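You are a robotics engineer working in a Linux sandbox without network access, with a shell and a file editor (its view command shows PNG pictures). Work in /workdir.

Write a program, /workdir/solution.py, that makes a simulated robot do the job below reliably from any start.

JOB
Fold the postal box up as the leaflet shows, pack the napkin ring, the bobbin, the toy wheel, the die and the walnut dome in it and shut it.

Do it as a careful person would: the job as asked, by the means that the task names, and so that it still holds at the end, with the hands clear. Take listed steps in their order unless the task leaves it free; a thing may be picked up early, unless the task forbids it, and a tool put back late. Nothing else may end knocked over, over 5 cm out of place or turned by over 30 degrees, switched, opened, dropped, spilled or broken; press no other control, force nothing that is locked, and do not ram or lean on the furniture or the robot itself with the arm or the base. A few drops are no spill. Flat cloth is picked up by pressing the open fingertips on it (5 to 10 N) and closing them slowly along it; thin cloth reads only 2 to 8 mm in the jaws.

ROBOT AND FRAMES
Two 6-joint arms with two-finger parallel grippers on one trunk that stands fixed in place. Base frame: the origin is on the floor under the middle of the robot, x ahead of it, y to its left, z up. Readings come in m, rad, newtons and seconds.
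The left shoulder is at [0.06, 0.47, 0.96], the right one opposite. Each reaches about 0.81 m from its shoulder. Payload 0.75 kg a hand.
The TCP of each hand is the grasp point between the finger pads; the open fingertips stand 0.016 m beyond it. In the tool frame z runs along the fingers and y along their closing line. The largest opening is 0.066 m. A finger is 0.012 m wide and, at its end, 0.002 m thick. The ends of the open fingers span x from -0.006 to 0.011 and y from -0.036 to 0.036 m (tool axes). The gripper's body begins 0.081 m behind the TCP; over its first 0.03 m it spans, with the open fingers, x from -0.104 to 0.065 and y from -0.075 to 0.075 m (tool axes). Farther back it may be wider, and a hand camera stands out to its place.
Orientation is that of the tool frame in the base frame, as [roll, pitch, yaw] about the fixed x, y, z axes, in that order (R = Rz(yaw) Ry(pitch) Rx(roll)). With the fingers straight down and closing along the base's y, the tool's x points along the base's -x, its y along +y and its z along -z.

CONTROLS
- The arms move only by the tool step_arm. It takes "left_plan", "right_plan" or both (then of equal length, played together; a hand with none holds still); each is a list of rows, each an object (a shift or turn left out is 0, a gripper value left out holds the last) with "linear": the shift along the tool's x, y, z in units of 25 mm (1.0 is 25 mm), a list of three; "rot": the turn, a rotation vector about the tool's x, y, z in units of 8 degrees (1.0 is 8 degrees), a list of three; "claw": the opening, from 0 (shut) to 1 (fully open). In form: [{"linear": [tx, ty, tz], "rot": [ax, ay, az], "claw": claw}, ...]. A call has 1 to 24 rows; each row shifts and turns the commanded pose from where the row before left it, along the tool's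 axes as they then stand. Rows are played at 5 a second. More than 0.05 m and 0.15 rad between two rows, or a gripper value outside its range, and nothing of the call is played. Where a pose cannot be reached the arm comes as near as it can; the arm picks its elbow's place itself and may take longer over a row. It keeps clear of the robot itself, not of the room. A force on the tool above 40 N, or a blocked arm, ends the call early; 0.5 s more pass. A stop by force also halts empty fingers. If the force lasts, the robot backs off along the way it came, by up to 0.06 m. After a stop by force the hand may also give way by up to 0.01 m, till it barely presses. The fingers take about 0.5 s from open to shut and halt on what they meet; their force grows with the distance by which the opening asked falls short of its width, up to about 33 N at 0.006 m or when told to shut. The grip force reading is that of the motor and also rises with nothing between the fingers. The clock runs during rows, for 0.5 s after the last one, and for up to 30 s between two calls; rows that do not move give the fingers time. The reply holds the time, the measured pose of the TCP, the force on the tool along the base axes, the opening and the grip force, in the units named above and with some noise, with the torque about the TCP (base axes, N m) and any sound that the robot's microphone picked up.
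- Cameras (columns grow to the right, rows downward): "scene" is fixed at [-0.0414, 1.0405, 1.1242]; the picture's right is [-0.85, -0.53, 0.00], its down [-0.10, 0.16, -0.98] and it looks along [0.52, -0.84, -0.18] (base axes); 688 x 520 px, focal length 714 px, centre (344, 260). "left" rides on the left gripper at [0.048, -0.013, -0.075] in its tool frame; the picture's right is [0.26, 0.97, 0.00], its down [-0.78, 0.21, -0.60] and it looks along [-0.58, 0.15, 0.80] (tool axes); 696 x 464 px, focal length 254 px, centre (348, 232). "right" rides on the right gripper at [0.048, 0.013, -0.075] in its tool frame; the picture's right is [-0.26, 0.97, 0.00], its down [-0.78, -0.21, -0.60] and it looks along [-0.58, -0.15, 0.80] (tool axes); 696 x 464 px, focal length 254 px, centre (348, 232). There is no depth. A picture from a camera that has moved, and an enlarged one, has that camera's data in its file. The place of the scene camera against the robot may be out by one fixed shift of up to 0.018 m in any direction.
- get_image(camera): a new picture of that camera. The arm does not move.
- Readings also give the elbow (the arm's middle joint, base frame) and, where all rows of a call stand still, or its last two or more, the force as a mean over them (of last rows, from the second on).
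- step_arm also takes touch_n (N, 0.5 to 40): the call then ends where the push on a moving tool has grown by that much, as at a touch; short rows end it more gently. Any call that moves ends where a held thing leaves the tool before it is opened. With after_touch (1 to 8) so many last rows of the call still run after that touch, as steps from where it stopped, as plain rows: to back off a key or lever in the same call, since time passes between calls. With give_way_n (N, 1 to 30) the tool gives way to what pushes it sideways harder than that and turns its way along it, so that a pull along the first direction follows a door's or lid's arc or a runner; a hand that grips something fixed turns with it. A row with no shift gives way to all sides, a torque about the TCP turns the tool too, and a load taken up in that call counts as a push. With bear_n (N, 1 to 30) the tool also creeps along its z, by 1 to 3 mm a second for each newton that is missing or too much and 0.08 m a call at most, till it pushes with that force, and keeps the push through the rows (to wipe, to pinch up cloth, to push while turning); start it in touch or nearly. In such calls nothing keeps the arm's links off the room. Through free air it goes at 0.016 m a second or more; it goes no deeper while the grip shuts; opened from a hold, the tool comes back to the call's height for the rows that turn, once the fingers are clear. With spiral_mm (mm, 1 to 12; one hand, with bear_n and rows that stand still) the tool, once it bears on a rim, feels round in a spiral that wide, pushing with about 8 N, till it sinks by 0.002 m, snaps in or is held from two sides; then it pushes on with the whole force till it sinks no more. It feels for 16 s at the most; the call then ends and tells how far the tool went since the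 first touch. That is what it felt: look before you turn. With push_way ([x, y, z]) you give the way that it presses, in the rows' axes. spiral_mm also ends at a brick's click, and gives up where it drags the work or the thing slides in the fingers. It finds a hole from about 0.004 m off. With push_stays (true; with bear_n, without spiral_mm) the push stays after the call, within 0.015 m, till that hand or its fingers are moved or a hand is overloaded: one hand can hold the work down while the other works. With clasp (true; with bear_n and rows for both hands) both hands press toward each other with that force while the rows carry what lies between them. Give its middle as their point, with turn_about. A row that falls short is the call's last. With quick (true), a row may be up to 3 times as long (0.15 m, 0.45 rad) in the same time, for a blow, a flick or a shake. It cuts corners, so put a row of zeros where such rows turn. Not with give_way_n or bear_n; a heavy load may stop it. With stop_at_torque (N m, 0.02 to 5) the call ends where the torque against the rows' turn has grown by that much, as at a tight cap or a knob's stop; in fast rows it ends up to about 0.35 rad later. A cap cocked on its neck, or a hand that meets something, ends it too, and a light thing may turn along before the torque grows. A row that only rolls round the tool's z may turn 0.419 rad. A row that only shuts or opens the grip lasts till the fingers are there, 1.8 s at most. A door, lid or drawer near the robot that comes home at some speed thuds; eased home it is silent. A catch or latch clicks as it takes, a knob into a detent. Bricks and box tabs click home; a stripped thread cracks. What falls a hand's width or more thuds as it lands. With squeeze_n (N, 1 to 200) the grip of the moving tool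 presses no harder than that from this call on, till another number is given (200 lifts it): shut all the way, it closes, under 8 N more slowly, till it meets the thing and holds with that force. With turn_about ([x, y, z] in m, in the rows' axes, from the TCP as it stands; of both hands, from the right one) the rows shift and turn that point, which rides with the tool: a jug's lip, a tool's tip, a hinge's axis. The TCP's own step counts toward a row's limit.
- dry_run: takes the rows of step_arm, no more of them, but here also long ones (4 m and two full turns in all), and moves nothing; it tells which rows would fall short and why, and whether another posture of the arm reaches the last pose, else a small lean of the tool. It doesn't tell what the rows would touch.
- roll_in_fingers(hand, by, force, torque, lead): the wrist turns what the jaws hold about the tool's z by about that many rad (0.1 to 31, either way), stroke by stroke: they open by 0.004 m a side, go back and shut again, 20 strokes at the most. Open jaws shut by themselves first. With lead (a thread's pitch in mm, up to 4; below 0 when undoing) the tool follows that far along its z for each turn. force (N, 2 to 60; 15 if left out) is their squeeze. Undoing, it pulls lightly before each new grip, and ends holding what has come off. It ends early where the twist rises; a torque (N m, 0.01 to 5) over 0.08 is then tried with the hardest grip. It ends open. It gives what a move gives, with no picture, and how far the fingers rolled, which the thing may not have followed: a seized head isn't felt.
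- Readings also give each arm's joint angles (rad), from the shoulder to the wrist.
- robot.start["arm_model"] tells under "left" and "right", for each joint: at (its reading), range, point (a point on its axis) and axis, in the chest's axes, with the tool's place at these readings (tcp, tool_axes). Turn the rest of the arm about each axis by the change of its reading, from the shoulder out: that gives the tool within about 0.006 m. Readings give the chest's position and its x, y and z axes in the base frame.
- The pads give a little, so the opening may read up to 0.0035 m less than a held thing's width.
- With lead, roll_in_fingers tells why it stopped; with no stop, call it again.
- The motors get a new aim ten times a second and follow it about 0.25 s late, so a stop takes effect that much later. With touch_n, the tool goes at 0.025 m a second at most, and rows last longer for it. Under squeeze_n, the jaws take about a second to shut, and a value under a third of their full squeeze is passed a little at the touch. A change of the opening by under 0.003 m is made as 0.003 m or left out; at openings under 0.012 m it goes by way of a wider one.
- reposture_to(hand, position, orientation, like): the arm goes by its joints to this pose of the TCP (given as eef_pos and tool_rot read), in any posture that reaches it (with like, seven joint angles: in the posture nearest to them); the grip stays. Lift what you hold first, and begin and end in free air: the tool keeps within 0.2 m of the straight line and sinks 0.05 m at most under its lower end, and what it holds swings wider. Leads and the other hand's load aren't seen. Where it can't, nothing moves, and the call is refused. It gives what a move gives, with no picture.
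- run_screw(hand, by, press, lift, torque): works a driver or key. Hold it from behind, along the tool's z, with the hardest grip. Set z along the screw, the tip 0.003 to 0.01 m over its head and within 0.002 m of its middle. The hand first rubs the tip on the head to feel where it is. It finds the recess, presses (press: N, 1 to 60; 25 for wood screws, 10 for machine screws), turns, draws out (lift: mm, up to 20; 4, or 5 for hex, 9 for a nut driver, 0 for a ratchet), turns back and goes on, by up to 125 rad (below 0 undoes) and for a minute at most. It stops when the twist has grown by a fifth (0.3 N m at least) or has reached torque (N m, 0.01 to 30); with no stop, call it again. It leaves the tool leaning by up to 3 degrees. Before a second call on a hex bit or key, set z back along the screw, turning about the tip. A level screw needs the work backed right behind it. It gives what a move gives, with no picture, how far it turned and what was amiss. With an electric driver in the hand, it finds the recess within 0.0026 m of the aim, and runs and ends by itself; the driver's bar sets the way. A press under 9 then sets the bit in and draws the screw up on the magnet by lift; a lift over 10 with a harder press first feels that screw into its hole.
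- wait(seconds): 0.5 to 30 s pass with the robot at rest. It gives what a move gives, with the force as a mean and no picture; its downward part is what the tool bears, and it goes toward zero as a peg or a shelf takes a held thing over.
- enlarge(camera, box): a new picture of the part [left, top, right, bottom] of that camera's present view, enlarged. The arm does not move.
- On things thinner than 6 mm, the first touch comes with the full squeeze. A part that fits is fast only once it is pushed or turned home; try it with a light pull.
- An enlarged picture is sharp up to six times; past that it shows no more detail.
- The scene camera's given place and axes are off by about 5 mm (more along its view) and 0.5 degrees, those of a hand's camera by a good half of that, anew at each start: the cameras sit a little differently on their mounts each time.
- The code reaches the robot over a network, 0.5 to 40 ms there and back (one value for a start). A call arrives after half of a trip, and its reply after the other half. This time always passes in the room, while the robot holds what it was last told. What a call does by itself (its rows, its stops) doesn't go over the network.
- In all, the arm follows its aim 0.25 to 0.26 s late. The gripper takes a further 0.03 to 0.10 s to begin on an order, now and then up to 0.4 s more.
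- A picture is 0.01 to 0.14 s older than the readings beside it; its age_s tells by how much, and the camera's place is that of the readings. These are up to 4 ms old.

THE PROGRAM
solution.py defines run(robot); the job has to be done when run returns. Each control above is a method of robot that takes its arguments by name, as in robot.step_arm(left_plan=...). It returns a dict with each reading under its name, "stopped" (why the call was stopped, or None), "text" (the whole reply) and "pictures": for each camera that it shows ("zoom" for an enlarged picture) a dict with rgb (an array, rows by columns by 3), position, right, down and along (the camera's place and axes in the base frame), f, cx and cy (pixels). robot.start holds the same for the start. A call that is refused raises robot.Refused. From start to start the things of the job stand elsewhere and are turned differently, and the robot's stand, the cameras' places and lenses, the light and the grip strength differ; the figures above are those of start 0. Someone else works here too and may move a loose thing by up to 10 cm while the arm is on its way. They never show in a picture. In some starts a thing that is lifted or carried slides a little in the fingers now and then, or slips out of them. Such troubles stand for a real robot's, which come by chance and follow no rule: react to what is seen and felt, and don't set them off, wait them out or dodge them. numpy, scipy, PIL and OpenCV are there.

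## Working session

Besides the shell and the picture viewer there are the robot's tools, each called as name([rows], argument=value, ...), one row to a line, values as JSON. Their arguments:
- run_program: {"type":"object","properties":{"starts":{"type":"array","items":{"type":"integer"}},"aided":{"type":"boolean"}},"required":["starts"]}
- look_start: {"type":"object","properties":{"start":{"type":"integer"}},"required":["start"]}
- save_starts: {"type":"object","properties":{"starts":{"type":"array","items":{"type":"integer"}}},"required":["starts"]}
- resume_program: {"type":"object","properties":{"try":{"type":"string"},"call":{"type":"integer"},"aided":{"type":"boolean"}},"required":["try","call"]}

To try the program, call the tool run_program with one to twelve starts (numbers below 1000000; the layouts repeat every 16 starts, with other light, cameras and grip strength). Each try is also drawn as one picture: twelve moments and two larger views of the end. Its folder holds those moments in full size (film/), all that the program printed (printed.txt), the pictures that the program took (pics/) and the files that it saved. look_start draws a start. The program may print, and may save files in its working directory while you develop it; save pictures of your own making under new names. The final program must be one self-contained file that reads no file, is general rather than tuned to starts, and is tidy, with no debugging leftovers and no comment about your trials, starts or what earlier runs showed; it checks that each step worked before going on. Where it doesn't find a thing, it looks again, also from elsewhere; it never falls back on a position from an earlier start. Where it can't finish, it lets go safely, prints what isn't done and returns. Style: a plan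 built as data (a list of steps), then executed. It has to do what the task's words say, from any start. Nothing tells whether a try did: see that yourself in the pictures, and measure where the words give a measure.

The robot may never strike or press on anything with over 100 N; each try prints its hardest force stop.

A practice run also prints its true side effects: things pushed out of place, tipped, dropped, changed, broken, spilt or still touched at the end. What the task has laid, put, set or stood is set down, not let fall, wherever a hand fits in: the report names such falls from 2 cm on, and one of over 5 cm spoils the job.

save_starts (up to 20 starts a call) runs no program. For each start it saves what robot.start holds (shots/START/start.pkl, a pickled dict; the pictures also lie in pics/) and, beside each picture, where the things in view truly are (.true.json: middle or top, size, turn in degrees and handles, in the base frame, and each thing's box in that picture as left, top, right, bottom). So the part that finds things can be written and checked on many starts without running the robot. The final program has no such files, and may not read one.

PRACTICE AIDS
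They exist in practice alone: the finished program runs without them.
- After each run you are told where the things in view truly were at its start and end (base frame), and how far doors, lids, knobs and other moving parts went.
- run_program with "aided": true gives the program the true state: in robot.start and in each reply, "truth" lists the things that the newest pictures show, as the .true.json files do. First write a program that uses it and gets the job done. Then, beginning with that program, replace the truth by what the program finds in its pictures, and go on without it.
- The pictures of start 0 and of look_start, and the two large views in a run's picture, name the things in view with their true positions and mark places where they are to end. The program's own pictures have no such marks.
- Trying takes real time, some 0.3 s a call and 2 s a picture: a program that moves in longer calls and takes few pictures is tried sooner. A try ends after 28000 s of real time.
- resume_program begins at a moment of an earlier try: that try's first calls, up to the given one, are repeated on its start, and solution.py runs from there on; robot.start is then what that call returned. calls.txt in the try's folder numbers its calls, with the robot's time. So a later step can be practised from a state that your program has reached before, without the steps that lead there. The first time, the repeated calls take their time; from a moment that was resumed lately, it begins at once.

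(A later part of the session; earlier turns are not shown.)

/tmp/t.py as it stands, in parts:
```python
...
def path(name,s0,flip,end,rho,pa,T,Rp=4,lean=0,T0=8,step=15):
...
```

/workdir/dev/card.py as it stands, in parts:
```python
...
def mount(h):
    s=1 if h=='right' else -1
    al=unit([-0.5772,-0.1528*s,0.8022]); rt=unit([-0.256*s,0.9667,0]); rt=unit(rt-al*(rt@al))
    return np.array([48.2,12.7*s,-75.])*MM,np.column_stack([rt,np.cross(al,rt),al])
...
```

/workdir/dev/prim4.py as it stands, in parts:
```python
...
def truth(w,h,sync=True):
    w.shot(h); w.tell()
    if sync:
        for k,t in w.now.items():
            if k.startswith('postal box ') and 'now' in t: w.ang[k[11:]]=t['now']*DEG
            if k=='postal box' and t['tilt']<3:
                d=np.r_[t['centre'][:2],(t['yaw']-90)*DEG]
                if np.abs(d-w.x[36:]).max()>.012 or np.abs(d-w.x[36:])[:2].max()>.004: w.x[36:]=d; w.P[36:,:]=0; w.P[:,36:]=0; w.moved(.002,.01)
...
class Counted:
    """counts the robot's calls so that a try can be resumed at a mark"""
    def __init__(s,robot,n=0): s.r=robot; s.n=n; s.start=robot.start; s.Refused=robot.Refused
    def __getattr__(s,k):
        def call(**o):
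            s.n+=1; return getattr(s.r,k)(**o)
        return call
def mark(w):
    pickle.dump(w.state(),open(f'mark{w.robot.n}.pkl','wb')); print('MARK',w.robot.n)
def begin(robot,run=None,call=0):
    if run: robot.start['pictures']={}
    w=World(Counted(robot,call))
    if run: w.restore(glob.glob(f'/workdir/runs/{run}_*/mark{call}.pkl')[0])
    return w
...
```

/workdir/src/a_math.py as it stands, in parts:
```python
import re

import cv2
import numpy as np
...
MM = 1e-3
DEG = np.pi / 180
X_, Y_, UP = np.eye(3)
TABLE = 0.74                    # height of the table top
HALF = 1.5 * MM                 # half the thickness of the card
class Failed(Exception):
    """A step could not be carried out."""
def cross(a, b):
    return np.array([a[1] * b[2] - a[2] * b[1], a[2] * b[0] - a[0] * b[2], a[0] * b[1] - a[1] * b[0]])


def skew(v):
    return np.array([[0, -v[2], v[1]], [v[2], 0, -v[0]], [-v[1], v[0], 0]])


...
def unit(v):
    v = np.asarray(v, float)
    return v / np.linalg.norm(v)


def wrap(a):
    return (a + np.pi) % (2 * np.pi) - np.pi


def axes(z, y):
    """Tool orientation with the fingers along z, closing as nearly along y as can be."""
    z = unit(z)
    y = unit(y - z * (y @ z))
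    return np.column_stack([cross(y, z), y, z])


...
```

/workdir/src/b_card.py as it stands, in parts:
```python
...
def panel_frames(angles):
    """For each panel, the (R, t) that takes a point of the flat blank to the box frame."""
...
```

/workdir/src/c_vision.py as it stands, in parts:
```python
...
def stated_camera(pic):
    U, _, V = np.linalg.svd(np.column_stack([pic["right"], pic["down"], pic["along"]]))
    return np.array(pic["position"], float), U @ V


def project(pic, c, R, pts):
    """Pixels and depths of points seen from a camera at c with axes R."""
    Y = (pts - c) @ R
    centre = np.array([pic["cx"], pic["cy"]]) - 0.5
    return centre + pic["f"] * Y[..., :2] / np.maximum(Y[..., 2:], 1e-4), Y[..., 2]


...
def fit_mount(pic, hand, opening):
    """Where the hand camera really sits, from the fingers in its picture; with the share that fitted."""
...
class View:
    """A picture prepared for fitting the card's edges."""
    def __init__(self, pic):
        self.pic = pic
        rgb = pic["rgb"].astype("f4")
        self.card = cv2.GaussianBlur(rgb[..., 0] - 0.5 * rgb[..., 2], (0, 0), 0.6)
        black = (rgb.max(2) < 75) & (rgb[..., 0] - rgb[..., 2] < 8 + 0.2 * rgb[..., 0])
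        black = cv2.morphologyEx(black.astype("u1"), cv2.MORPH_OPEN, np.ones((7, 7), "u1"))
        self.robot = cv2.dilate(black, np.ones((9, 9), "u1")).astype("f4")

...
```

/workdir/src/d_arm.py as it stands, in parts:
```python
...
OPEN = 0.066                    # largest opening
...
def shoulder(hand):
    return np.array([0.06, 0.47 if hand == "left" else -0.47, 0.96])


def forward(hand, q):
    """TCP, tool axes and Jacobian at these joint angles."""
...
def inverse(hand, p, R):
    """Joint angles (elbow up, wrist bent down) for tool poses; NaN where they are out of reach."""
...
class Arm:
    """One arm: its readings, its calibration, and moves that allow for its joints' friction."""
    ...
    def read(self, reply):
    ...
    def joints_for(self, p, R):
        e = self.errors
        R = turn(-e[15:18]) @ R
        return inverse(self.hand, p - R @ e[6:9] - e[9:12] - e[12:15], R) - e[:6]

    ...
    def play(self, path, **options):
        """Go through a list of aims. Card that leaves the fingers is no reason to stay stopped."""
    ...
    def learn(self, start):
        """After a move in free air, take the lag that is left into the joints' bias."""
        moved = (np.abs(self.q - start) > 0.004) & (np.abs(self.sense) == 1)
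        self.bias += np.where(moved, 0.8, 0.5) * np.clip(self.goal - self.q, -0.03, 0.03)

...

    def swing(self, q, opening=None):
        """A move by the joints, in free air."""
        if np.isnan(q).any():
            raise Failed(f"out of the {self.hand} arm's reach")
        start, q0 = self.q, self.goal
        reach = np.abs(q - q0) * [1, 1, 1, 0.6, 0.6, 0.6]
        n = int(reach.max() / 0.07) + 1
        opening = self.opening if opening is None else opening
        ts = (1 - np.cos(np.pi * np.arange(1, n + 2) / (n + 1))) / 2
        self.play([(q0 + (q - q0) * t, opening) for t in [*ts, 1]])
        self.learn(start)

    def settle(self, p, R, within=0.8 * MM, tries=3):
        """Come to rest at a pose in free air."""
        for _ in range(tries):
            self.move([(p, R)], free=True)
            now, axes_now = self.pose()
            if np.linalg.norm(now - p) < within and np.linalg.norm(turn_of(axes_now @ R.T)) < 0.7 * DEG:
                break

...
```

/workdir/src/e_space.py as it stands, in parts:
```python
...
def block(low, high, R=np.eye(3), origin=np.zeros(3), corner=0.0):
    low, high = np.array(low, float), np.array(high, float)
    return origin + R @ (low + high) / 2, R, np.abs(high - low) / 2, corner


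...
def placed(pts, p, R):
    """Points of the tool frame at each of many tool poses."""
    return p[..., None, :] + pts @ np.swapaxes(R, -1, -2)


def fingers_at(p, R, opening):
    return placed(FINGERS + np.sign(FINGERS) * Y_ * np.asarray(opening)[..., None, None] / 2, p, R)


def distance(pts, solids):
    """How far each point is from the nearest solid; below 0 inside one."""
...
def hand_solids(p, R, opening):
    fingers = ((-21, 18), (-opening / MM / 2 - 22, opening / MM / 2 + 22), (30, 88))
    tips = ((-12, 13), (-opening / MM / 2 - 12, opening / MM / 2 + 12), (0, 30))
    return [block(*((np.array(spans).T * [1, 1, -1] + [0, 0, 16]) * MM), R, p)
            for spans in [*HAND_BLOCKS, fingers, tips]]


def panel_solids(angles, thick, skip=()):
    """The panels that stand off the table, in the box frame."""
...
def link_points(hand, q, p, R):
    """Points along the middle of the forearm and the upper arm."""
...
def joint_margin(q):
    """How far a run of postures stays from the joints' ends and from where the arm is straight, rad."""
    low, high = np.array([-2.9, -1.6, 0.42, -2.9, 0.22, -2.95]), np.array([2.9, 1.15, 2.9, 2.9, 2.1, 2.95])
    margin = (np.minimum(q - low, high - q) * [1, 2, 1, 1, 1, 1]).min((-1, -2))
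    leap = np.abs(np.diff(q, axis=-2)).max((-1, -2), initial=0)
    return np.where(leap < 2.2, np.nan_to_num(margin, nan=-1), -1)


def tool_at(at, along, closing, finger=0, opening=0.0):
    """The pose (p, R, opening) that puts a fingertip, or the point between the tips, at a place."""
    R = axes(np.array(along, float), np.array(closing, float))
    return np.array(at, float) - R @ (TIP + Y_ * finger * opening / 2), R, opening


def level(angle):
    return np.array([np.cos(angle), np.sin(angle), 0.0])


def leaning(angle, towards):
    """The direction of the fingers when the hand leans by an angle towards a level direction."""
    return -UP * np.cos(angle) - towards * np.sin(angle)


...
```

```bash
cd /workdir; python3 - <<'E'
import re
s=open('src/d_arm.py').read()
a=s.index('    def swing(self, q, opening=None):'); b=s.index('    def settle(')
s=s[:a]+'''    def swing(self, postures, opening=None):
        """A move by the joints, in free air."""
        corners = np.array([self.goal, *np.atleast_2d(postures)])
        if np.isnan(corners).any():
            raise Failed(f"out of the {self.hand} arm's reach")
        start = self.q
        way = np.r_[0, np.cumsum((np.abs(np.diff(corners, axis=0)) * [1, 1, 1, 0.6, 0.6, 0.6]).max(1) + 1e-9)]
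        n = int(way[-1] / 0.07) + 2
        at = way[-1] * (1 - np.cos(np.pi * np.r_[1:n + 1, n] / n)) / 2
        opening = self.opening if opening is None else opening
        self.play([(np.array([np.interp(s, way, joint) for joint in corners.T]), opening) for s in at])
        self.learn(start)

'''+s[b:]
open('src/d_arm.py','w').write(s)
E
cat > src/f_world.py <<'E'


# ---------------------------------------------------------------- what the robot knows

LOCAL = np.r_[[0.7 * MM] * 3, [0.2 * DEG] * 3]                  # pose error that changes from place to place
ARM_ERRORS = np.r_[np.array([0.3, 0.6, 0.8, 1, 1.8, 3.5]) * DEG, [1 * MM] * 3, [2.5 * MM] * 3, LOCAL]
HANDS = ("left", "right")
SIGHT = unit([-0.17, 0, 1])                                     # where a hand camera sees clear of the fingers
ITEMS = {"napkin ring": (42, 28), "bobbin": (34, 32), "toy wheel": (41, 20), "die": (30, 30),
         "walnut dome": (40, 28)}                               # width and height, mm


def box_frame(place):
    """Origin and axes of the box frame for a place (x, y, heading), or for many."""
    x, y, heading = np.moveaxis(np.asarray(place, float), -1, 0)
    c, s, zero = np.cos(heading), np.sin(heading), 0 * x
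    B = np.stack([np.stack(row, -1) for row in ((c, -s, zero), (s, c, zero), (zero, zero, zero + 1))], -2)
    return np.stack([x, y, zero + TABLE + HALF], -1), B


def item_solid(name, at):
    width, height = np.array(ITEMS[name]) * MM
    radius = width / 2 * (1.35 if name == "die" else 1)
    return block((-radius, -radius, 0), (radius, radius, height), origin=np.r_[at[:2], TABLE], corner=radius)


class World:
    """The arms, the box and the things round it; one filter follows the arms' errors and the box's place."""

    def __init__(self, robot):
        self.robot = robot
        self.x = np.zeros(39)
        self.P = np.diag(np.r_[ARM_ERRORS, ARM_ERRORS, 0, 0, 0] ** 2)
        self.arms = {hand: Arm(robot, hand, self.x[18 * k:18 * k + 18]) for k, hand in enumerate(HANDS)}
        self.angles = dict.fromkeys(NAMES[1:], 0.0)
        self.table = None                                       # the top as a solid
        self.fixed = list(ROBOT)                                # solids to keep clear of
        self.items = {}                                         # x, y and turn of each thing that lies on the table
        self.packed = {}                                        # x and y, box frame, of each that lies in the box

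    @property
    def place(self):
        return self.x[36:]

    def to_base(self, pose):
        t, B = box_frame(self.place)
        return (t + B @ pose[0], B @ pose[1], *pose[2:])

    def to_box(self, pose):
        t, B = box_frame(self.place)
        return ((pose[0] - t) @ B, B.T @ pose[1], *pose[2:])

    def point_in_box(self, at):
        t, B = box_frame(self.place)
        return (at - t) @ B

    def disturbed(self, shift=5 * MM, spin=2 * DEG):
        """The box may have moved by about so much."""
        self.P[36:, 36:] += np.diag([shift, shift, spin]) ** 2

    def camera(self, hand):
        arm = self.arms[hand]
        p, R = arm.pose()
        return p + R @ arm.mount[0], R @ arm.mount[1]

    def picture(self, hand):
        return self.robot.get_image(camera=hand)["pictures"][hand]

    def fit(self, hand, view, free=(), reaches=(24, 16, 10, 6, 4, 3), spread=8 * DEG):
        """Fit the card's edges in a hand's picture. Gives the fit and what the filter needs to take it in."""
        arm, k = self.arms[hand], 18 * HANDS.index(hand)
        keep, arm.travel, near = np.exp(-arm.travel / 0.7), 0.0, slice(k + 12, k + 18)
        self.x[near] *= keep
        self.P[near] *= keep
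        self.P[:, near] *= keep
        self.P[near, near] += np.diag(LOCAL ** 2) * (1 - keep ** 2)
        (p, R), (t, B), c = arm.pose(), box_frame(self.place), self.camera(hand)[0]
        H, lever = np.zeros((6, 39)), np.eye(6)
        lever[:3, 3:] = -skew(c - p)
        H[:, k:k + 6], H[:, near] = lever @ forward(hand, arm.q)[2], lever
        H[:3, k + 6:k + 9], H[:3, k + 9:k + 12] = R, np.eye(3)
        H[0, 36] = H[1, 37] = H[5, 38] = -1
        H[:3, 38] = -cross(UP, c - t)
        H = np.vstack([B.T @ H[:3], B.T @ H[3:]])
        prior = np.eye(6 + len(free)) * spread ** 2
        prior[:6, :6] = S = H @ self.P @ H.T + np.diag([0.2 * MM] * 3 + [0.05 * DEG] * 3) ** 2
        fit = view.fit(*self.to_box(self.camera(hand)), self.angles, free, prior, reaches)
        return fit and dict(fit, gain=self.P @ H.T @ np.linalg.inv(S), prior=S)

    def take_in(self, fit):
        self.x += fit["gain"] @ fit["x"][:6]
        self.P -= fit["gain"] @ (fit["prior"] - fit["cov"][:6, :6]) @ fit["gain"].T
        self.angles = fit["angles"]

    # ---- moves in free air

    def obstacles(self, hand):
        """All solids that this arm has to keep clear of."""
        t, B = box_frame(self.place)
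        card = [(t + B @ c, B @ R, half, 0) for c, R, half, _ in panel_solids(self.angles, 4 * MM)]
        other = self.arms[HANDS[hand == "left"]]
        links = [block(at - 0.035, at + 0.035) for at in link_points(other.hand, other.q, *other.pose())]
        return [*self.fixed, *card, *(item_solid(*item) for item in self.items.items()),
                *hand_solids(*other.pose(), other.width), *links]

    def gaps(self, hand, p, R, opening):
        """How far the arm stays from everything at each of these tool poses."""
        solids = self.obstacles(hand)
        pts = np.concatenate([placed(BODY, p, R), fingers_at(p, R, opening)], -2)
        links = link_points(hand, np.nan_to_num(self.arms[hand].joints_for(p, R)), p, R)
        return np.minimum(np.minimum(distance(pts, solids), pts[..., 2] - TABLE).min(-1),
                          distance(links, solids).min(-1) - 0.035)

    def travel(self, hand, pose):
        """Bring a hand to a pose (p, R, opening) of the base frame, over whatever stands between."""
        arm = self.arms[hand]
        start, end = arm.goal, arm.joints_for(*pose[:2])
        if np.isnan(end).any():
            raise Failed(f"out of the {hand} arm's reach")
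        best = None
        for up in (0, 0.12, 0.25, 0.4, 0.6, 0.85):
            for back in (0, 0.35, 0.7)[:3 if up else 1]:
                lift = up * np.array([0, -1, back, 0, 0.3 * back, 0])
                corners = np.array([start, start + lift, end + lift, end])
                qs = np.vstack([np.linspace(a, b, int(np.abs(b - a).max() / 0.06) + 2)
                                for a, b in zip(corners, corners[1:])])
                p, R = (np.array(part) for part in zip(*map(arm.pose, qs)))
                gaps = self.gaps(hand, p, R, max(arm.width, pose[2]))
                ends = np.minimum(gaps[0] + 0.3 * np.linalg.norm(p - p[0], axis=1),
                                  gaps[-1] + 0.3 * np.linalg.norm(p - p[-1], axis=1))
                short = (np.minimum(ends - 3 * MM, 35 * MM) - gaps).max()
                if best is None or short < best[0] - 2 * MM:
                    best = short, gaps.min() - min(gaps[0], gaps[-1], 0), corners[1:]
            if best[0] <= 0:
                break
        if best[1] < -2 * MM:
            raise Failed(f"the {hand} arm has no free way")
        arm.swing(best[2], pose[2])

    def rest(self, hand):
        """Draw an arm back over the robot's deck."""
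        pose = tool_at(np.r_[shoulder(hand)[:2] + (0.22, 0), 1.08], -UP, Y_, 0, OPEN)
        if np.linalg.norm(self.arms[hand].pose()[0] - pose[0]) > 0.03:
            self.travel(hand, pose)

    def vantage(self, target, reach, hands=HANDS, across=None, lowest=0.0, way=None):
        """The best hand and pose to see a point from so far, the picture's width along a direction if given."""
        best = (-1, None, None)
        for hand in hands:
            arm, poses, costs = self.arms[hand], [], []
            home = unit((shoulder(hand) - target) * [1, 1, 0])
            sights = [(way, 0)] if way is not None else [(leaning(a * DEG, home), a / 100) for a in range(0, 61, 12)]
            for (sight, cost), yaw in product(sights, np.arange(-180, 180, 20) * DEG):
                R = axes(sight, level(yaw)) @ axes(SIGHT, Y_).T
                poses.append((target - reach * sight - R @ arm.mount[0], R))
                costs.append(cost + (0 if across is None else 2 * (1 - abs(level(yaw) @ across))))
            p, R = (np.array(part) for part in zip(*poses))
            q = arm.joints_for(p, R)
            score = np.minimum(joint_margin(q[:, None]) / 0.1, self.gaps(hand, p, R, OPEN) / 0.025)
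            score = np.where((score > 1) & (p[:, 2] > lowest), 3 - np.array(costs), -1)
            score -= np.nan_to_num(np.abs(q - arm.goal).max(1)) * 0.15
            if score.max() > best[0]:
                best = score.max(), hand, (p[score.argmax()], R[score.argmax()], OPEN)
        return best[1:]
E
python3 - <<'E'
s=open('/workdir/src/a_math.py').read()
s=s.replace("import re\n","import re\nfrom itertools import product\n")
open('/workdir/src/a_math.py','w').write(s)
s=open('/workdir/src/d_arm.py').read()
s=s.replace("""        return inverse(self.hand, p - R @ e[6:9] - e[9:12] - e[12:15], R) - e[:6]""","""        return inverse(self.hand, p - R @ e[6:9] - e[9:12] - e[12:15], R) - e[:6]""")
open('/workdir/src/d_arm.py','w').write(s)
E
cat > src/g_survey.py <<'E'


# ---------------------------------------------------------------- finding the box and the table

CELL = 4 * MM
GRID = np.stack([*np.meshgrid(np.arange(-0.1, 1.1, CELL), np.arange(-0.9, 0.9, CELL), indexing="ij")], -1)
GRID = np.dstack([GRID, np.full(GRID.shape[:2], TABLE)])


def on_table(view, c, R, image):
    """An image as it lies on the table's plane, and which cells of it the picture shows."""
    px, depth = project(view.pic, c, R, GRID)
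    mx, my = px.astype("f4").transpose(2, 0, 1)
    hidden = cv2.remap(view.robot, mx, my, cv2.INTER_NEAREST, borderValue=1)
    return cv2.remap(image, mx, my, cv2.INTER_LINEAR), (hidden == 0) & (depth > 0.02)


def card_map(view, c, R):
    """1 where the table's plane shows card, -1 where it shows something cold, 0 where nothing is known."""
    warmth, seen = on_table(view, c, R, view.warmth)
    return np.clip(warmth / 0.06, -1, 1) * seen


def search_box(evidence, angles, eye, near, headings, span):
    """The place of the box whose outline, as seen from the eye, best fits a card map; with a score up to 1."""
    best, frames, half = (-1, near), panel_frames(angles), 100
    allowed = np.linalg.norm(GRID[..., :2] - near[:2], axis=2) <= span
    padded = cv2.copyMakeBorder(evidence.astype("f4"), *[half] * 4, cv2.BORDER_CONSTANT)
    rows, columns = (np.flatnonzero(allowed.any(k)) for k in (1, 0))
    window = np.s_[rows[0]:rows[-1] + 1, columns[0]:columns[-1] + 1]
    padded = padded[rows[0]:rows[-1] + 1 + 2 * half, columns[0]:columns[-1] + 1 + 2 * half]
    for heading in headings:
        t, B = box_frame([*near[:2], heading])
        mask = np.zeros((2 * half + 1,) * 2, "u1")
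        for name, (R, at) in frames.items():
            pts = (PANELS[name]["poly"] @ R[:, :2].T + at) @ B.T + t
            pts = eye + (pts - eye) * ((eye[2] - TABLE) / np.maximum(eye[2] - pts[:, 2], 0.02))[:, None]
            cv2.fillPoly(mask, [np.round(((pts - t)[:, 1::-1] / CELL + half) * 8).astype("i4")], 1, shift=3)
        ring = cv2.dilate(mask, cv2.getStructuringElement(cv2.MORPH_ELLIPSE, (11, 11))) - mask
        pattern = (mask / mask.sum() - ring / max(ring.sum(), 1)).astype("f4") / 2
        score = np.where(allowed[window], cv2.matchTemplate(padded, pattern, cv2.TM_CCORR), -1)
        if score.max() > best[0]:
            best = score.max(), np.r_[GRID[window].reshape(-1, 3)[score.argmax(), :2], heading]
    return best
E
python3 - <<'E'
s=open('/workdir/src/c_vision.py').read()
s=s.replace("""        black = (rgb.max(2) < 75)""","""        self.warmth = cv2.GaussianBlur((rgb[..., 0] - rgb[..., 2]) / (rgb.sum(2) + 20), (0, 0), 1)
        black = (rgb.max(2) < 75)""")
open('/workdir/src/c_vision.py','w').write(s)
E
cat > dev/lib.py <<'E'
import sys,pickle,glob,json,time
for f in sorted(glob.glob('/workdir/src/[a-y]_*.py')): exec(compile(open(f).read(),f,'exec'))
np.set_printoptions(linewidth=200,suppress=True)
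def start_of(n):
    s=pickle.load(open(f'/workdir/shots/{n}/start.pkl','rb')); T={}
    for f in glob.glob(f'/workdir/shots/{n}/pics/*.true.json'):
        for t in json.load(open(f))['things']: T[t['name']]=t
    return s,T
E
cat > /tmp/t1.py <<'E'
import sys; sys.path.insert(0,'/workdir/dev')
from lib import *
for n in range(16):
    s,T=start_of(n); t0=time.time()
    ev=sum(card_map(View(p),*stated_camera(p)) for p in s['pictures'].values())
    sc,pl=search_box(np.clip(ev,-1,1),{},np.array([0,0,100.]),np.array([.3,0,0]),np.arange(0,360,4)*DEG,.8)
    t=T['postal box']; print(n,round(sc,2),((pl[:2]-t['centre'][:2])*1e3).round(),round(wrap(pl[2]-(t['yaw']-90)*DEG)/DEG),round(time.time()-t0,1), T.get('leaflet',{}).get('centre'),T.get('leaflet',{}).get('yaw'),[k for k in ITEMS if k not in T])
E
python3 /tmp/t1.py
```

```text
0 0.72 [13. -9.] -1 0.5 None None []
1 0.49 [  6. -10.] -2 0.5 [0.423, -0.413, 0.873] -132.0 []
2 0.61 [11. 22.] 0 0.5 [0.411, -0.426, 0.873] -135.0 []
3 0.48 [29. 11.] 10 0.5 [0.421, -0.423, 0.873] -136.0 []
4 0.41 [ 5. 26.] 0 0.5 [0.407, -0.428, 0.873] -133.0 []
5 0.53 [ 2. -3.] 8 0.5 [0.445, -0.469, 0.873] -135.0 []
6 0.54 [ 5. -6.] 3 0.5 [0.42, -0.425, 0.873] -135.0 []
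7 0.52 [20. -3.] 7 0.5 [0.421, -0.421, 0.873] -134.0 []
8 0.49 [ 27. -13.] 12 0.5 [0.44, -0.408, 0.873] -136.0 []
9 0.56 [43. 33.] 13 0.5 [0.418, -0.435, 0.873] -135.0 []
10 0.49 [-2.  6.] 1 0.6 [0.41, -0.431, 0.873] -135.0 []
11 0.63 [-1. 12.] -1 0.5 None None []
12 0.58 [11.  5.] 3 0.5 [0.399, -0.445, 0.873] -136.0 []
13 0.39 [ 74. -25.] 82 0.5 [0.42, -0.425, 0.873] -135.0 []
14 0.68 [17.  4.] 1 0.5 None None []
15 0.41 [  4. -15.] 2 0.5 [0.424, -0.413, 0.873] -133.0 []
```

```bash
cd /workdir; cat > dev/rig.py <<'E'
from lib import *
import lib
class Counted:
    """counts the robot's calls so that a try can be resumed at a mark"""
    def __init__(s,robot,n=0): s.r=robot; s.n=n; s.start=robot.start; s.Refused=robot.Refused; s.truth={}; s.clock=0
    def __getattr__(s,k):
        if k.startswith('_'): raise AttributeError(k)
        def call(**o):
            s.n+=1; r=getattr(s.r,k)(**o); s.clock=r.get('clock',s.clock)
            if r.get('pictures'): s.truth={t['name']:t for t in r.get('truth',[])}
            for l in r['text'].split('\n'):
                if re.search('(?i)sound|microphone|click|thud|crack',l): print('   SOUND',s.n,l[:100])
            return r
        return call
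LAST={}; SHOTS=[]
def tell(w):
    d={k[11:]:round(t['now']) for k,t in w.robot.truth.items() if 'now' in t}
    for k,t in w.robot.truth.items():
        if k=='postal box': d['box']=(*t['centre'][:2],t['yaw']-90,t['tilt'])
        if k in ITEMS: d[k]=(*t['centre'],t['tilt'])
    ch={k:v for k,v in d.items() if LAST.get(k,0)!=v}; LAST.update(d)
    if ch: print('   T',str(ch).replace("'",''))
_picture=World.picture
def picture(w,hand):
    pic=_picture(w,hand); n=w.robot.n
    cv2.imwrite(f'p{n:04d}.png',pic['rgb'][...,::-1]); a=w.arms[hand]
    SHOTS.append(dict(n=n,hand=hand,pic={k:v for k,v in pic.items() if k!='rgb'},cam=w.camera(hand),x=w.x.copy(),P=w.P.copy(),angles=dict(w.angles),q=a.q.copy(),width=a.width,mount=a.mount,travel=a.travel,truth=w.robot.truth,tag=getattr(w,'tag','')))
    tell(w); return pic
World.picture=picture
def state(w):
    d={k:v for k,v in w.__dict__.items() if k not in('robot','arms')}
    return pickle.dumps((d,{h:{k:v for k,v in a.__dict__.items() if k not in('robot','errors')} for h,a in w.arms.items()},LAST))
def mark(w,extra=''):
    open(f'mark{w.robot.n}.pkl','wb').write(state(w)); print('MARK',w.robot.n,f'{w.robot.clock:.0f}s',extra); done()
def begin(robot,run=None,call=0):
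    sys.stdout=open('out.txt','w',buffering=1)
    w=World(Counted(robot,call))
    if run:
        d,arms,last=pickle.load(open(glob.glob(f'/workdir/runs/{run}_*/mark{call}.pkl')[0],'rb'))
        w.x[:]=d.pop('x'); w.__dict__.update(d); LAST.update(last)
        for h,a in w.arms.items(): a.__dict__.update(arms[h])
    return w
def done(): pickle.dump(SHOTS,open('shots.pkl','wb'))
E
cat > solution.py <<'E'
import sys; sys.path.insert(0,'/workdir/dev')
from rig import *
def run(robot):
    w=begin(robot); pics=robot.start['pictures']
    for h,a in w.arms.items(): a.mount,g=fit_mount(pics[h],h,a.width); print(h,g)
    ev=sum(card_map(View(p),*stated_camera(p)) for p in pics.values())
    sc,pl=search_box(np.clip(ev,-1,1),{},np.array([0,0,100.]),np.array([.3,0,0]),np.arange(0,360,4)*DEG,.8)
    w.place[:]=pl; w.disturbed(.02,.1); w.fixed.append(block((.18,-1,.7),(1.2,1,1.005)))
    try:
        h,pose=w.vantage(box_frame(pl)[0],.42,hands=['right']); w.travel(h,pose); v=View(w.picture(h))
        ev=ev*.3+card_map(v,*w.camera(h)); sc,pl=search_box(np.clip(ev,-1,1),{},np.array([0,0,100.]),np.array([.3,0,0]),np.arange(0,360,4)*DEG,.8); w.place[:]=pl; print(sc,pl)
        for u,vv in ((-.05,0),(-.1,-.2),(.3,-.15),(.3,.1),(-.1,.15),(.1,0),(.45,0)):
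            t,B=box_frame(w.place); hands=['left'] if (u,vv) in((.1,0),(.45,0)) else ['right']
            h,pose=w.vantage(t+B@(u,vv,0),.44,hands=hands,across=B[:,0])
            if h is None: print('no vantage',u,vv); continue
            w.rest(HANDS[h=='left']); w.travel(h,pose); v=View(w.picture(h)); f=w.fit(h,v)
            if f: 
                print(h,u,vv,len(f['good']),f['good'].mean().round(2),(f['x'][:3]*1e3).round(1))
                if f['good'].mean()>.6 and len(f['good'])>60: w.take_in(f); print(w.place[:2].round(3),round(w.place[2]/DEG,1))
            SHOTS[-1]['cam2']=w.camera(h)
    except Failed as e: print('FAILED',e)
    finally: done()
E
python3 -c "
import sys; sys.path.insert(0,'dev')
from lib import *
s,T=start_of(1)
class R: start=s
w=World(R); w.place[:]=(.262,-.194,30*DEG); w.fixed.append(block((.18,-1,.7),(1.2,1,1.005)))
t=time.time(); h,p=w.vantage(box_frame(w.place)[0],.42); print(h,p,time.time()-t)
Arm.swing=lambda s,q,o:print(q)
w.travel(h,p); w.rest('left'); print(time.time()-t)
"
```

```text
right (array([ 0.29421231, -0.21257582,  1.07948271]), array([[-0.97087848,  0.17364818, -0.16504934],
       [ 0.17119207,  0.98480775,  0.02910265],
       [ 0.16759549,  0.        , -0.98585585]]), 0.066) 0.09350037574768066
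[[0.72739848 0.20444173 1.41333352 0.00021022 1.53700024 0.72575437]
 [0.75530365 0.02536174 1.48449054 0.13650995 1.731563   0.94498052]
 [0.75530365 0.02536174 1.48449054 0.13650995 1.731563   0.94498052]]
[[-0.58781451  0.03919832  1.60214524 -0.00034235  1.53607702 -0.58790992]
 [ 0.         -0.44393058  1.88331799  0.          1.70220524  0.        ]
 [-0.         -0.44393058  1.88331799 -0.          1.70220524 -0.        ]]
0.11095952987670898
```

run_program(starts=[0,1,5,8,11,13], aided=true)

```text
start 0: the program ran to its end; ended at 32 s after 17 calls; force stops 0; side effects: none; picture: runs/063_start0/film.png
truly, at the start (base frame, m): postal box middle [0.539, -0.195, 0.741], turned 179.0 degrees; napkin ring middle [0.47, 0.077, 0.754], turned -84.0 degrees; postal box inside top [0.539, -0.196, 0.743], turned 179.0 degrees; bobbin middle [0.589, 0.221, 0.756], turned -76.0 degrees; toy wheel middle [0.591, 0.071, 0.75], turned -118.0 degrees; die middle [0.695, 0.192, 0.755], turned -42.0 degrees; walnut dome middle [0.663, 0.124, 0.754], turned -111.0 degrees; postal box right front ear middle [0.438, -0.083, 0.741], turned to -0.0 degrees (shut 90.0, open 0.0); cross divider middle [0.328, 0.602, 0.771], turned -90.0 degrees; cross divider middle [0.28, 0.602, 0.771], turned -90.0 degrees; postal box right side middle [0.436, -0.193, 0.741], turned to 0.0 degrees (shut 90.0, open 0.0); cross divider middle [0.376, 0.602, 0.771], turned -90.0 degrees; small slotted board middle [0.328, 0.603, 0.749], turned -90.0 degrees; postal box front wall middle [0.541, -0.086, 0.741], turned to -0.0 degrees (shut 90.0, open 0.0); postal box wall top middle [0.541, -0.061, 0.741], turned to 0.0 degrees (shut 90.0, open 0.0); postal box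 inner wall middle [0.541, -0.037, 0.741], turned to 0.0 degrees (shut 90.0, open 0.0)
truly, at the end (base frame, m): postal box middle [0.539, -0.195, 0.741], turned 179.0 degrees; napkin ring middle [0.47, 0.077, 0.754], turned -84.0 degrees; postal box inside top [0.539, -0.196, 0.743], turned 179.0 degrees; bobbin middle [0.589, 0.221, 0.756], turned -76.0 degrees; toy wheel middle [0.591, 0.071, 0.75], turned -118.0 degrees; die middle [0.695, 0.192, 0.755], turned -42.0 degrees; walnut dome middle [0.663, 0.124, 0.754], turned -111.0 degrees; brass corner pin middle [0.347, 0.433, 0.788], turned -90.0 degrees; postal box right lid wing middle [0.442, -0.407, 0.741], turned to 0.0 degrees (shut 90.0, open 0.0); brass corner pin middle [0.299, 0.433, 0.788], turned -90.0 degrees; pine bay lid middle [0.546, 0.468, 0.756], turned -90.0 degrees; brass corner pin middle [0.347, 0.481, 0.788], turned -90.0 degrees; walnut bay lid middle [0.46, 0.468, 0.756], turned -90.0 degrees; postal box right back ear middle [0.434, -0.3, 0.741], turned to 0.0 degrees (shut 90.0, open 0.0); brass corner pin middle [0.299, 0.481, 0.788], turned -90.0 degrees; postal box lid flap middle [0.534, -0.504, 0.741], turned to 0.0 degrees (shut 90.0, open 0.0)
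truly, parts that move: postal box right front ear turns from 90 (shut) to 0 (open) degrees: -0 at the start, -0 to -0 on the way, -0 at the end; postal box right side turns from 90 (shut) to 0 (open) degrees: 0 at the start, 0 to 0 on the way, 0 at the end; postal box front wall turns from 90 (shut) to 0 (open) degrees: -0 at the start, -0 to -0 on the way, -0 at the end; postal box wall top turns from 90 (shut) to 0 (open) degrees: 0 at the start, 0 to 0 on the way, 0 at the end; postal box inner wall turns from 90 (shut) to 0 (open) degrees: 0 at the start, 0 to 0 on the way, 0 at the end; postal box back wall turns from 90 (shut) to 0 (open) degrees: -0 at the start, -0 to -0 on the way, -0 at the end; postal box right back ear turns from 90 (shut) to 0 (open) degrees: 0 at the start, 0 to 0 on the way, 0 at the end; postal box left back ear turns from 90 (shut) to 0 (open) degrees: 0 at the start, 0 to 0 on the way, 0 at the end

start 1: the program ran to its end; ended at 15 s after 8 calls; force stops 1, the hardest at 40 N; side effects: none; picture: runs/063_start1/film.png
truly, at the start (base frame, m): postal box middle [0.262, -0.194, 0.741], turned 120.0 degrees; napkin ring middle [0.415, 0.015, 0.754], turned -128.0 degrees; postal box inside top [0.26, -0.195, 0.743], turned 120.0 degrees; bobbin middle [0.496, 0.049, 0.756], turned -125.0 degrees; toy wheel middle [0.463, -0.054, 0.75], turned -127.0 degrees; die middle [0.575, -0.016, 0.755], turned -102.0 degrees; walnut dome middle [0.571, -0.095, 0.754], turned -138.0 degrees; postal box front wall middle [0.356, -0.141, 0.741], turned to -0.0 degrees (shut 90.0, open 0.0); postal box left front ear middle [0.408, -0.229, 0.741], turned to -0.0 degrees (shut 90.0, open 0.0); postal box wall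 top middle [0.377, -0.129, 0.741], turned to -0.0 degrees (shut 90.0, open 0.0); postal box inner wall middle [0.399, -0.116, 0.741], turned to 0.0 degrees (shut 90.0, open 0.0); leaflet middle [0.423, -0.413, 0.873], turned -132.0 degrees; postal box left side middle [0.313, -0.284, 0.741], turned to 0.0 degrees (shut 90.0, open 0.0); postal box right front ear middle [0.306, -0.05, 0.741], turned to -0.0 degrees (shut 90.0, open 0.0); postal box right side middle [0.21, -0.105, 0.741], turned to 0.0 degrees (shut 90.0, open 0.0); postal box left back ear middle [0.219, -0.337, 0.741], turned to 0.0 degrees (shut 90.0, open 0.0)
truly, at the end (base frame, m): postal box middle [0.262, -0.194, 0.741], turned 120.0 degrees; napkin ring middle [0.415, 0.015, 0.754], turned -128.0 degrees; postal box inside top [0.26, -0.195, 0.743], turned 120.0 degrees; bobbin middle [0.496, 0.049, 0.756], turned -125.0 degrees; toy wheel middle [0.463, -0.054, 0.75], turned -127.0 degrees; die middle [0.575, -0.016, 0.755], turned -102.0 degrees; walnut dome middle [0.571, -0.095, 0.754], turned -138.0 degrees; leaflet middle [0.423, -0.413, 0.873], turned -132.0 degrees; brass corner pin middle [0.518, 0.378, 0.788], turned -135.0 degrees; postal box left side middle [0.313, -0.284, 0.741], turned to 0.0 degrees (shut 90.0, open 0.0); brass corner pin middle [0.552, 0.412, 0.788], turned -135.0 degrees; postal box left front ear middle [0.408, -0.229, 0.741], turned to -0.0 degrees (shut 90.0, open 0.0); brass corner pin middle [0.552, 0.344, 0.788], turned -135.0 degrees; postal box left back ear middle [0.219, -0.337, 0.741], turned to 0.0 degrees (shut 90.0, open 0.0); brass corner pin middle [0.586, 0.378, 0.788], turned -135.0 degrees; drilled pin block middle [0.552, 0.378, 0.758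], turned -135.0 degrees
truly, parts that move: postal box front wall turns from 90 (shut) to 0 (open) degrees: -0 at the start, -0 to -0 on the way, -0 at the end; postal box left front ear turns from 90 (shut) to 0 (open) degrees: -0 at the start, -0 to -0 on the way, -0 at the end; postal box wall top turns from 90 (shut) to 0 (open) degrees: -0 at the start, -0 to -0 on the way, -0 at the end; postal box inner wall turns from 90 (shut) to 0 (open) degrees: 0 at the start, 0 to 0 on the way, 0 at the end; postal box left side turns from 90 (shut) to 0 (open) degrees: 0 at the start, 0 to 0 on the way, 0 at the end; postal box right front ear turns from 90 (shut) to 0 (open) degrees: -0 at the start, -0 to -0 on the way, -0 at the end; postal box right side turns from 90 (shut) to 0 (open) degrees: 0 at the start, 0 to 0 on the way, 0 at the end; postal box left back ear turns from 90 (shut) to 0 (open) degrees: 0 at the start, 0 to 0 on the way, 0 at the end

start 5: the program ran to its end; ended at 12 s after 6 calls; force stops 1, the hardest at 40 N; side effects: none; picture: runs/063_start5/film.png
truly, at the start (base frame, m): postal box middle [0.314, -0.273, 0.741], turned 130.0 degrees; napkin ring middle [0.455, 0.01, 0.754], turned -165.0 degrees; postal box inside top [0.312, -0.274, 0.743], turned 130.0 degrees; bobbin middle [0.572, -0.046, 0.756], turned -160.0 degrees; toy wheel middle [0.501, -0.078, 0.75], turned -154.0 degrees; die middle [0.609, -0.084, 0.755], turned -137.0 degrees; walnut dome middle [0.552, -0.155, 0.754], turned -124.0 degrees; leaflet middle [0.445, -0.469, 0.873], turned -135.0 degrees; postal box left front ear middle [0.464, -0.281, 0.741], turned to -0.0 degrees (shut 90.0, open 0.0); postal box left side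 middle [0.38, -0.352, 0.741], turned to 0.0 degrees (shut 90.0, open 0.0); postal box front wall middle [0.397, -0.203, 0.741], turned to -0.0 degrees (shut 90.0, open 0.0); postal box wall top middle [0.416, -0.187, 0.741], turned to 0.0 degrees (shut 90.0, open 0.0); postal box inner wall middle [0.435, -0.172, 0.741], turned to 0.0 degrees (shut 90.0, open 0.0); postal box left back ear middle [0.297, -0.421, 0.741], turned to 0.0 degrees (shut 90.0, open 0.0); postal box right front ear middle [0.332, -0.123, 0.741], turned to -0.0 degrees (shut 90.0, open 0.0); postal box back wall middle [0.23, -0.342, 0.741], turned to -0.0 degrees (shut 90.0, open 0.0)
truly, at the end (base frame, m): postal box middle [0.314, -0.273, 0.741], turned 130.0 degrees; napkin ring middle [0.455, 0.01, 0.754], turned -165.0 degrees; postal box inside top [0.312, -0.274, 0.743], turned 130.0 degrees; bobbin middle [0.572, -0.046, 0.756], turned -160.0 degrees; toy wheel middle [0.501, -0.078, 0.75], turned -154.0 degrees; die middle [0.609, -0.084, 0.755], turned -137.0 degrees; walnut dome middle [0.552, -0.155, 0.754], turned -124.0 degrees; leaflet middle [0.445, -0.469, 0.873], turned -135.0 degrees; postal box left back ear middle [0.297, -0.421, 0.741], turned to 0.0 degrees (shut 90.0, open 0.0); postal box left side middle [0.38, -0.352, 0.741], turned to 0.0 degrees (shut 90.0, open 0.0); postal box left lid wing middle [0.209, -0.482, 0.741], turned to 0.0 degrees (shut 90.0, open 0.0); postal box back wall middle [0.23, -0.342, 0.741], turned to -0.0 degrees (shut 90.0, open 0.0); postal box lid middle [0.151, -0.408, 0.741], turned to 0.0 degrees (shut 90.0, open 0.0); postal box left front ear middle [0.464, -0.281, 0.741], turned to -0.0 degrees (shut 90.0, open 0.0)
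truly, parts that move: postal box left front ear turns from 90 (shut) to 0 (open) degrees: -0 at the start, -0 to -0 on the way, -0 at the end; postal box left side turns from 90 (shut) to 0 (open) degrees: 0 at the start, 0 to 0 on the way, 0 at the end; postal box front wall turns from 90 (shut) to 0 (open) degrees: -0 at the start, -0 to -0 on the way, -0 at the end; postal box wall top turns from 90 (shut) to 0 (open) degrees: 0 at the start, 0 to 0 on the way, 0 at the end; postal box inner wall turns from 90 (shut) to 0 (open) degrees: 0 at the start, 0 to 0 on the way, 0 at the end; postal box left back ear turns from 90 (shut) to 0 (open) degrees: 0 at the start, 0 to 0 on the way, 0 at the end; postal box right front ear turns from 90 (shut) to 0 (open) degrees: -0 at the start, -0 to -0 on the way, -0 at the end; postal box back wall turns from 90 (shut) to 0 (open) degrees: -0 at the start, -0 to -0 on the way, -0 at the end

start 8: the program ran to its end; ended at 12 s after 6 calls; force stops 1, the hardest at 40 N; side effects: none; picture: runs/063_start8/film.png
truly, at the start (base frame, m): postal box middle [0.265, -0.175, 0.741], turned 138.0 degrees; napkin ring middle [0.471, -0.032, 0.754], turned -155.0 degrees; postal box inside top [0.264, -0.176, 0.743], turned 138.0 degrees; bobbin middle [0.555, 0.063, 0.756], turned -162.0 degrees; toy wheel middle [0.509, -0.136, 0.75], turned -169.0 degrees; die middle [0.579, -0.002, 0.755], turned -113.0 degrees; walnut dome middle [0.568, -0.097, 0.754], turned -155.0 degrees; leaflet middle [0.44, -0.408, 0.873], turned -136.0 degrees; postal box left side middle [0.342, -0.244, 0.741], turned to 0.0 degrees (shut 90.0, open 0.0); postal box left front ear middle [0.415, -0.161, 0.741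], turned to -0.0 degrees (shut 90.0, open 0.0); postal box left back ear middle [0.27, -0.324, 0.741], turned to 0.0 degrees (shut 90.0, open 0.0); postal box right front ear middle [0.261, -0.024, 0.741], turned to -0.0 degrees (shut 90.0, open 0.0); postal box inner wall middle [0.369, -0.057, 0.741], turned to 0.0 degrees (shut 90.0, open 0.0); postal box wall top middle [0.353, -0.076, 0.741], turned to 0.0 degrees (shut 90.0, open 0.0); postal box front wall middle [0.337, -0.094, 0.741], turned to -0.0 degrees (shut 90.0, open 0.0); postal box back wall middle [0.193, -0.256, 0.741], turned to -0.0 degrees (shut 90.0, open 0.0)
truly, at the end (base frame, m): postal box middle [0.265, -0.175, 0.741], turned 138.0 degrees; napkin ring middle [0.471, -0.032, 0.754], turned -155.0 degrees; postal box inside top [0.264, -0.176, 0.743], turned 138.0 degrees; bobbin middle [0.555, 0.063, 0.756], turned -162.0 degrees; toy wheel middle [0.509, -0.136, 0.75], turned -169.0 degrees; die middle [0.579, -0.002, 0.755], turned -113.0 degrees; walnut dome middle [0.568, -0.097, 0.754], turned -155.0 degrees; leaflet middle [0.44, -0.408, 0.873], turned -136.0 degrees; postal box left back ear middle [0.27, -0.324, 0.741], turned to 0.0 degrees (shut 90.0, open 0.0); brass corner pin middle [0.518, 0.378, 0.788], turned -135.0 degrees; postal box left side middle [0.342, -0.244, 0.741], turned to 0.0 degrees (shut 90.0, open 0.0); postal box left lid wing middle [0.192, -0.397, 0.741], turned to 0.0 degrees (shut 90.0, open 0.0); brass corner pin middle [0.552, 0.412, 0.788], turned -135.0 degrees; brass corner pin middle [0.552, 0.344, 0.788], turned -135.0 degrees; postal box back wall middle [0.193, -0.256, 0.741], turned to -0.0 degrees (shut 90.0, open 0.0); postal box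 left front ear middle [0.415, -0.161, 0.741], turned to -0.0 degrees (shut 90.0, open 0.0)
truly, parts that move: postal box left side turns from 90 (shut) to 0 (open) degrees: 0 at the start, 0 to 0 on the way, 0 at the end; postal box left front ear turns from 90 (shut) to 0 (open) degrees: -0 at the start, -0 to -0 on the way, -0 at the end; postal box left back ear turns from 90 (shut) to 0 (open) degrees: 0 at the start, 0 to 0 on the way, 0 at the end; postal box right front ear turns from 90 (shut) to 0 (open) degrees: -0 at the start, -0 to -0 on the way, -0 at the end; postal box inner wall turns from 90 (shut) to 0 (open) degrees: 0 at the start, 0 to 0 on the way, 0 at the end; postal box wall top turns from 90 (shut) to 0 (open) degrees: 0 at the start, 0 to 0 on the way, 0 at the end; postal box front wall turns from 90 (shut) to 0 (open) degrees: -0 at the start, -0 to -0 on the way, -0 at the end; postal box back wall turns from 90 (shut) to 0 (open) degrees: -0 at the start, -0 to -0 on the way, -0 at the end

start 11: the program ran to its end; ended at 13 s after 8 calls; force stops 1, the hardest at 53 N; side effects: none; picture: runs/063_start11/film.png
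truly, at the start (base frame, m): postal box middle [0.317, -0.192, 0.741], turned 139.0 degrees; napkin ring middle [0.454, 0.048, 0.754], turned -151.0 degrees; postal box inside top [0.316, -0.193, 0.743], turned 139.0 degrees; bobbin middle [0.566, 0.068, 0.756], turned -143.0 degrees; toy wheel middle [0.487, -0.028, 0.75], turned -164.0 degrees; die middle [0.603, -0.064, 0.755], turned -113.0 degrees; walnut dome middle [0.541, -0.111, 0.754], turned -99.0 degrees; postal box right side middle [0.239, -0.125, 0.741], turned to 0.0 degrees (shut 90.0, open 0.0); postal box front wall middle [0.388, -0.11, 0.741], turned to -0.0 degrees (shut 90.0, open 0.0); postal box right front ear middle [0.311, -0.041, 0.741], turned to -0.0 degrees (shut 90.0, open 0.0); postal box wall top middle [0.404, -0.091, 0.741], turned to 0.0 degrees (shut 90.0, open 0.0); postal box left side middle [0.395, -0.259, 0.741], turned to 0.0 degrees (shut 90.0, open 0.0); postal box back wall middle [0.246, -0.274, 0.741], turned to -0.0 degrees (shut 90.0, open 0.0); postal box inner wall middle [0.42, -0.072, 0.741], turned to 0.0 degrees (shut 90.0, open 0.0); postal box left front ear middle [0.467, -0.175, 0.741], turned to -0.0 degrees (shut 90.0, open 0.0); postal box right back ear middle [0.169, -0.206, 0.741], turned to 0.0 degrees (shut 90.0, open 0.0)
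truly, at the end (base frame, m): postal box middle [0.317, -0.192, 0.741], turned 139.0 degrees; napkin ring middle [0.454, 0.048, 0.754], turned -151.0 degrees; postal box inside top [0.316, -0.193, 0.743], turned 139.0 degrees; bobbin middle [0.566, 0.068, 0.756], turned -143.0 degrees; toy wheel middle [0.487, -0.028, 0.75], turned -164.0 degrees; die middle [0.603, -0.064, 0.755], turned -113.0 degrees; walnut dome middle [0.541, -0.111, 0.754], turned -99.0 degrees; leaflet middle [0.42, -0.425, 0.873], turned -135.0 degrees; postal box left back ear middle [0.325, -0.341, 0.741], turned to 0.0 degrees (shut 90.0, open 0.0); postal box left side middle [0.395, -0.259, 0.741], turned to 0.0 degrees (shut 90.0, open 0.0); postal box left lid wing middle [0.248, -0.415, 0.741], turned to 0.0 degrees (shut 90.0, open 0.0); brass corner pin middle [0.552, 0.412, 0.788], turned -135.0 degrees; postal box back wall middle [0.246, -0.274, 0.741], turned to -0.0 degrees (shut 90.0, open 0.0); postal box lid middle [0.179, -0.352, 0.741], turned to 0.0 degrees (shut 90.0, open 0.0); postal box left front ear middle [0.467, -0.175, 0.741], turned to -0.0 degrees (shut 90.0, open 0.0); drilled pin block middle [0.552, 0.378, 0.758], turned -135.0 degrees
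truly, parts that move: postal box right side turns from 90 (shut) to 0 (open) degrees: 0 at the start, 0 to 0 on the way, 0 at the end; postal box front wall turns from 90 (shut) to 0 (open) degrees: -0 at the start, -0 to -0 on the way, -0 at the end; postal box right front ear turns from 90 (shut) to 0 (open) degrees: -0 at the start, -0 to -0 on the way, -0 at the end; postal box wall top turns from 90 (shut) to 0 (open) degrees: 0 at the start, 0 to 0 on the way, 0 at the end; postal box left side turns from 90 (shut) to 0 (open) degrees: 0 at the start, 0 to 0 on the way, 0 at the end; postal box back wall turns from 90 (shut) to 0 (open) degrees: -0 at the start, -0 to -0 on the way, -0 at the end; postal box inner wall turns from 90 (shut) to 0 (open) degrees: 0 at the start, 0 to 0 on the way, 0 at the end; postal box left front ear turns from 90 (shut) to 0 (open) degrees: -0 at the start, -0 to -0 on the way, -0 at the end

start 13: the program ran to its end; ended at 14 s after 8 calls; force stops 1, the hardest at 58 N; side effects: none; picture: runs/063_start13/film.png
truly, at the start (base frame, m): postal box middle [0.27, -0.239, 0.741], turned 124.0 degrees; napkin ring middle [0.471, -0.063, 0.754], turned -118.0 degrees; postal box inside top [0.269, -0.24, 0.743], turned 124.0 degrees; bobbin middle [0.488, 0.062, 0.756], turned -115.0 degrees; toy wheel middle [0.36, -0.028, 0.75], turned -165.0 degrees; die middle [0.533, -0.163, 0.755], turned -89.0 degrees; walnut dome middle [0.569, -0.092, 0.754], turned -126.0 degrees; leaflet middle [0.42, -0.425, 0.873], turned -135.0 degrees; postal box left side middle [0.327, -0.325, 0.741], turned to 0.0 degrees (shut 90.0, open 0.0); postal box left front ear middle [0.419, -0.264, 0.741], turned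 to -0.0 degrees (shut 90.0, open 0.0); postal box right front ear middle [0.306, -0.092, 0.741], turned to -0.0 degrees (shut 90.0, open 0.0); postal box front wall middle [0.361, -0.179, 0.741], turned to -0.0 degrees (shut 90.0, open 0.0); postal box wall top middle [0.381, -0.166, 0.741], turned to -0.0 degrees (shut 90.0, open 0.0); postal box left back ear middle [0.237, -0.384, 0.741], turned to 0.0 degrees (shut 90.0, open 0.0); postal box inner wall middle [0.402, -0.152, 0.742], turned to 0.0 degrees (shut 90.0, open 0.0); postal box right side middle [0.213, -0.153, 0.741], turned to 0.0 degrees (shut 90.0, open 0.0)
truly, at the end (base frame, m): postal box middle [0.27, -0.239, 0.741], turned 124.0 degrees; napkin ring middle [0.471, -0.063, 0.754], turned -118.0 degrees; postal box inside top [0.269, -0.24, 0.743], turned 124.0 degrees; bobbin middle [0.488, 0.062, 0.756], turned -115.0 degrees; toy wheel middle [0.36, -0.028, 0.75], turned -165.0 degrees; die middle [0.533, -0.163, 0.755], turned -89.0 degrees; walnut dome middle [0.569, -0.092, 0.754], turned -126.0 degrees; leaflet middle [0.42, -0.425, 0.873], turned -135.0 degrees; postal box left back ear middle [0.237, -0.384, 0.741], turned to 0.0 degrees (shut 90.0, open 0.0); postal box left side middle [0.327, -0.325, 0.741], turned to 0.0 degrees (shut 90.0, open 0.0); brass corner pin middle [0.518, 0.378, 0.788], turned -135.0 degrees; postal box left lid wing middle [0.143, -0.435, 0.741], turned to 0.0 degrees (shut 90.0, open 0.0); postal box back wall middle [0.18, -0.299, 0.741], turned to -0.0 degrees (shut 90.0, open 0.0); postal box left front ear middle [0.419, -0.264, 0.741], turned to -0.0 degrees (shut 90.0, open 0.0); postal box lid middle [0.094, -0.356, 0.741], turned to 0.0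 degrees (shut 90.0, open 0.0); drilled pin block middle [0.552, 0.378, 0.758], turned -135.0 degrees
truly, parts that move: postal box left side turns from 90 (shut) to 0 (open) degrees: 0 at the start, 0 to 0 on the way, 0 at the end; postal box left front ear turns from 90 (shut) to 0 (open) degrees: -0 at the start, -0 to -0 on the way, -0 at the end; postal box right front ear turns from 90 (shut) to 0 (open) degrees: -0 at the start, -0 to -0 on the way, -0 at the end; postal box front wall turns from 90 (shut) to 0 (open) degrees: -0 at the start, -0 to -0 on the way, -0 at the end; postal box wall top turns from 90 (shut) to 0 (open) degrees: -0 at the start, -0 to -0 on the way, -0 at the end; postal box left back ear turns from 90 (shut) to 0 (open) degrees: 0 at the start, 0 to 0 on the way, 0 at the end; postal box inner wall turns from 90 (shut) to 0 (open) degrees: 0 at the start, 0 to 0 on the way, 0 at the end; postal box right side turns from 90 (shut) to 0 (open) degrees: 0 at the start, 0 to 0 on the way, 0 at the end
```

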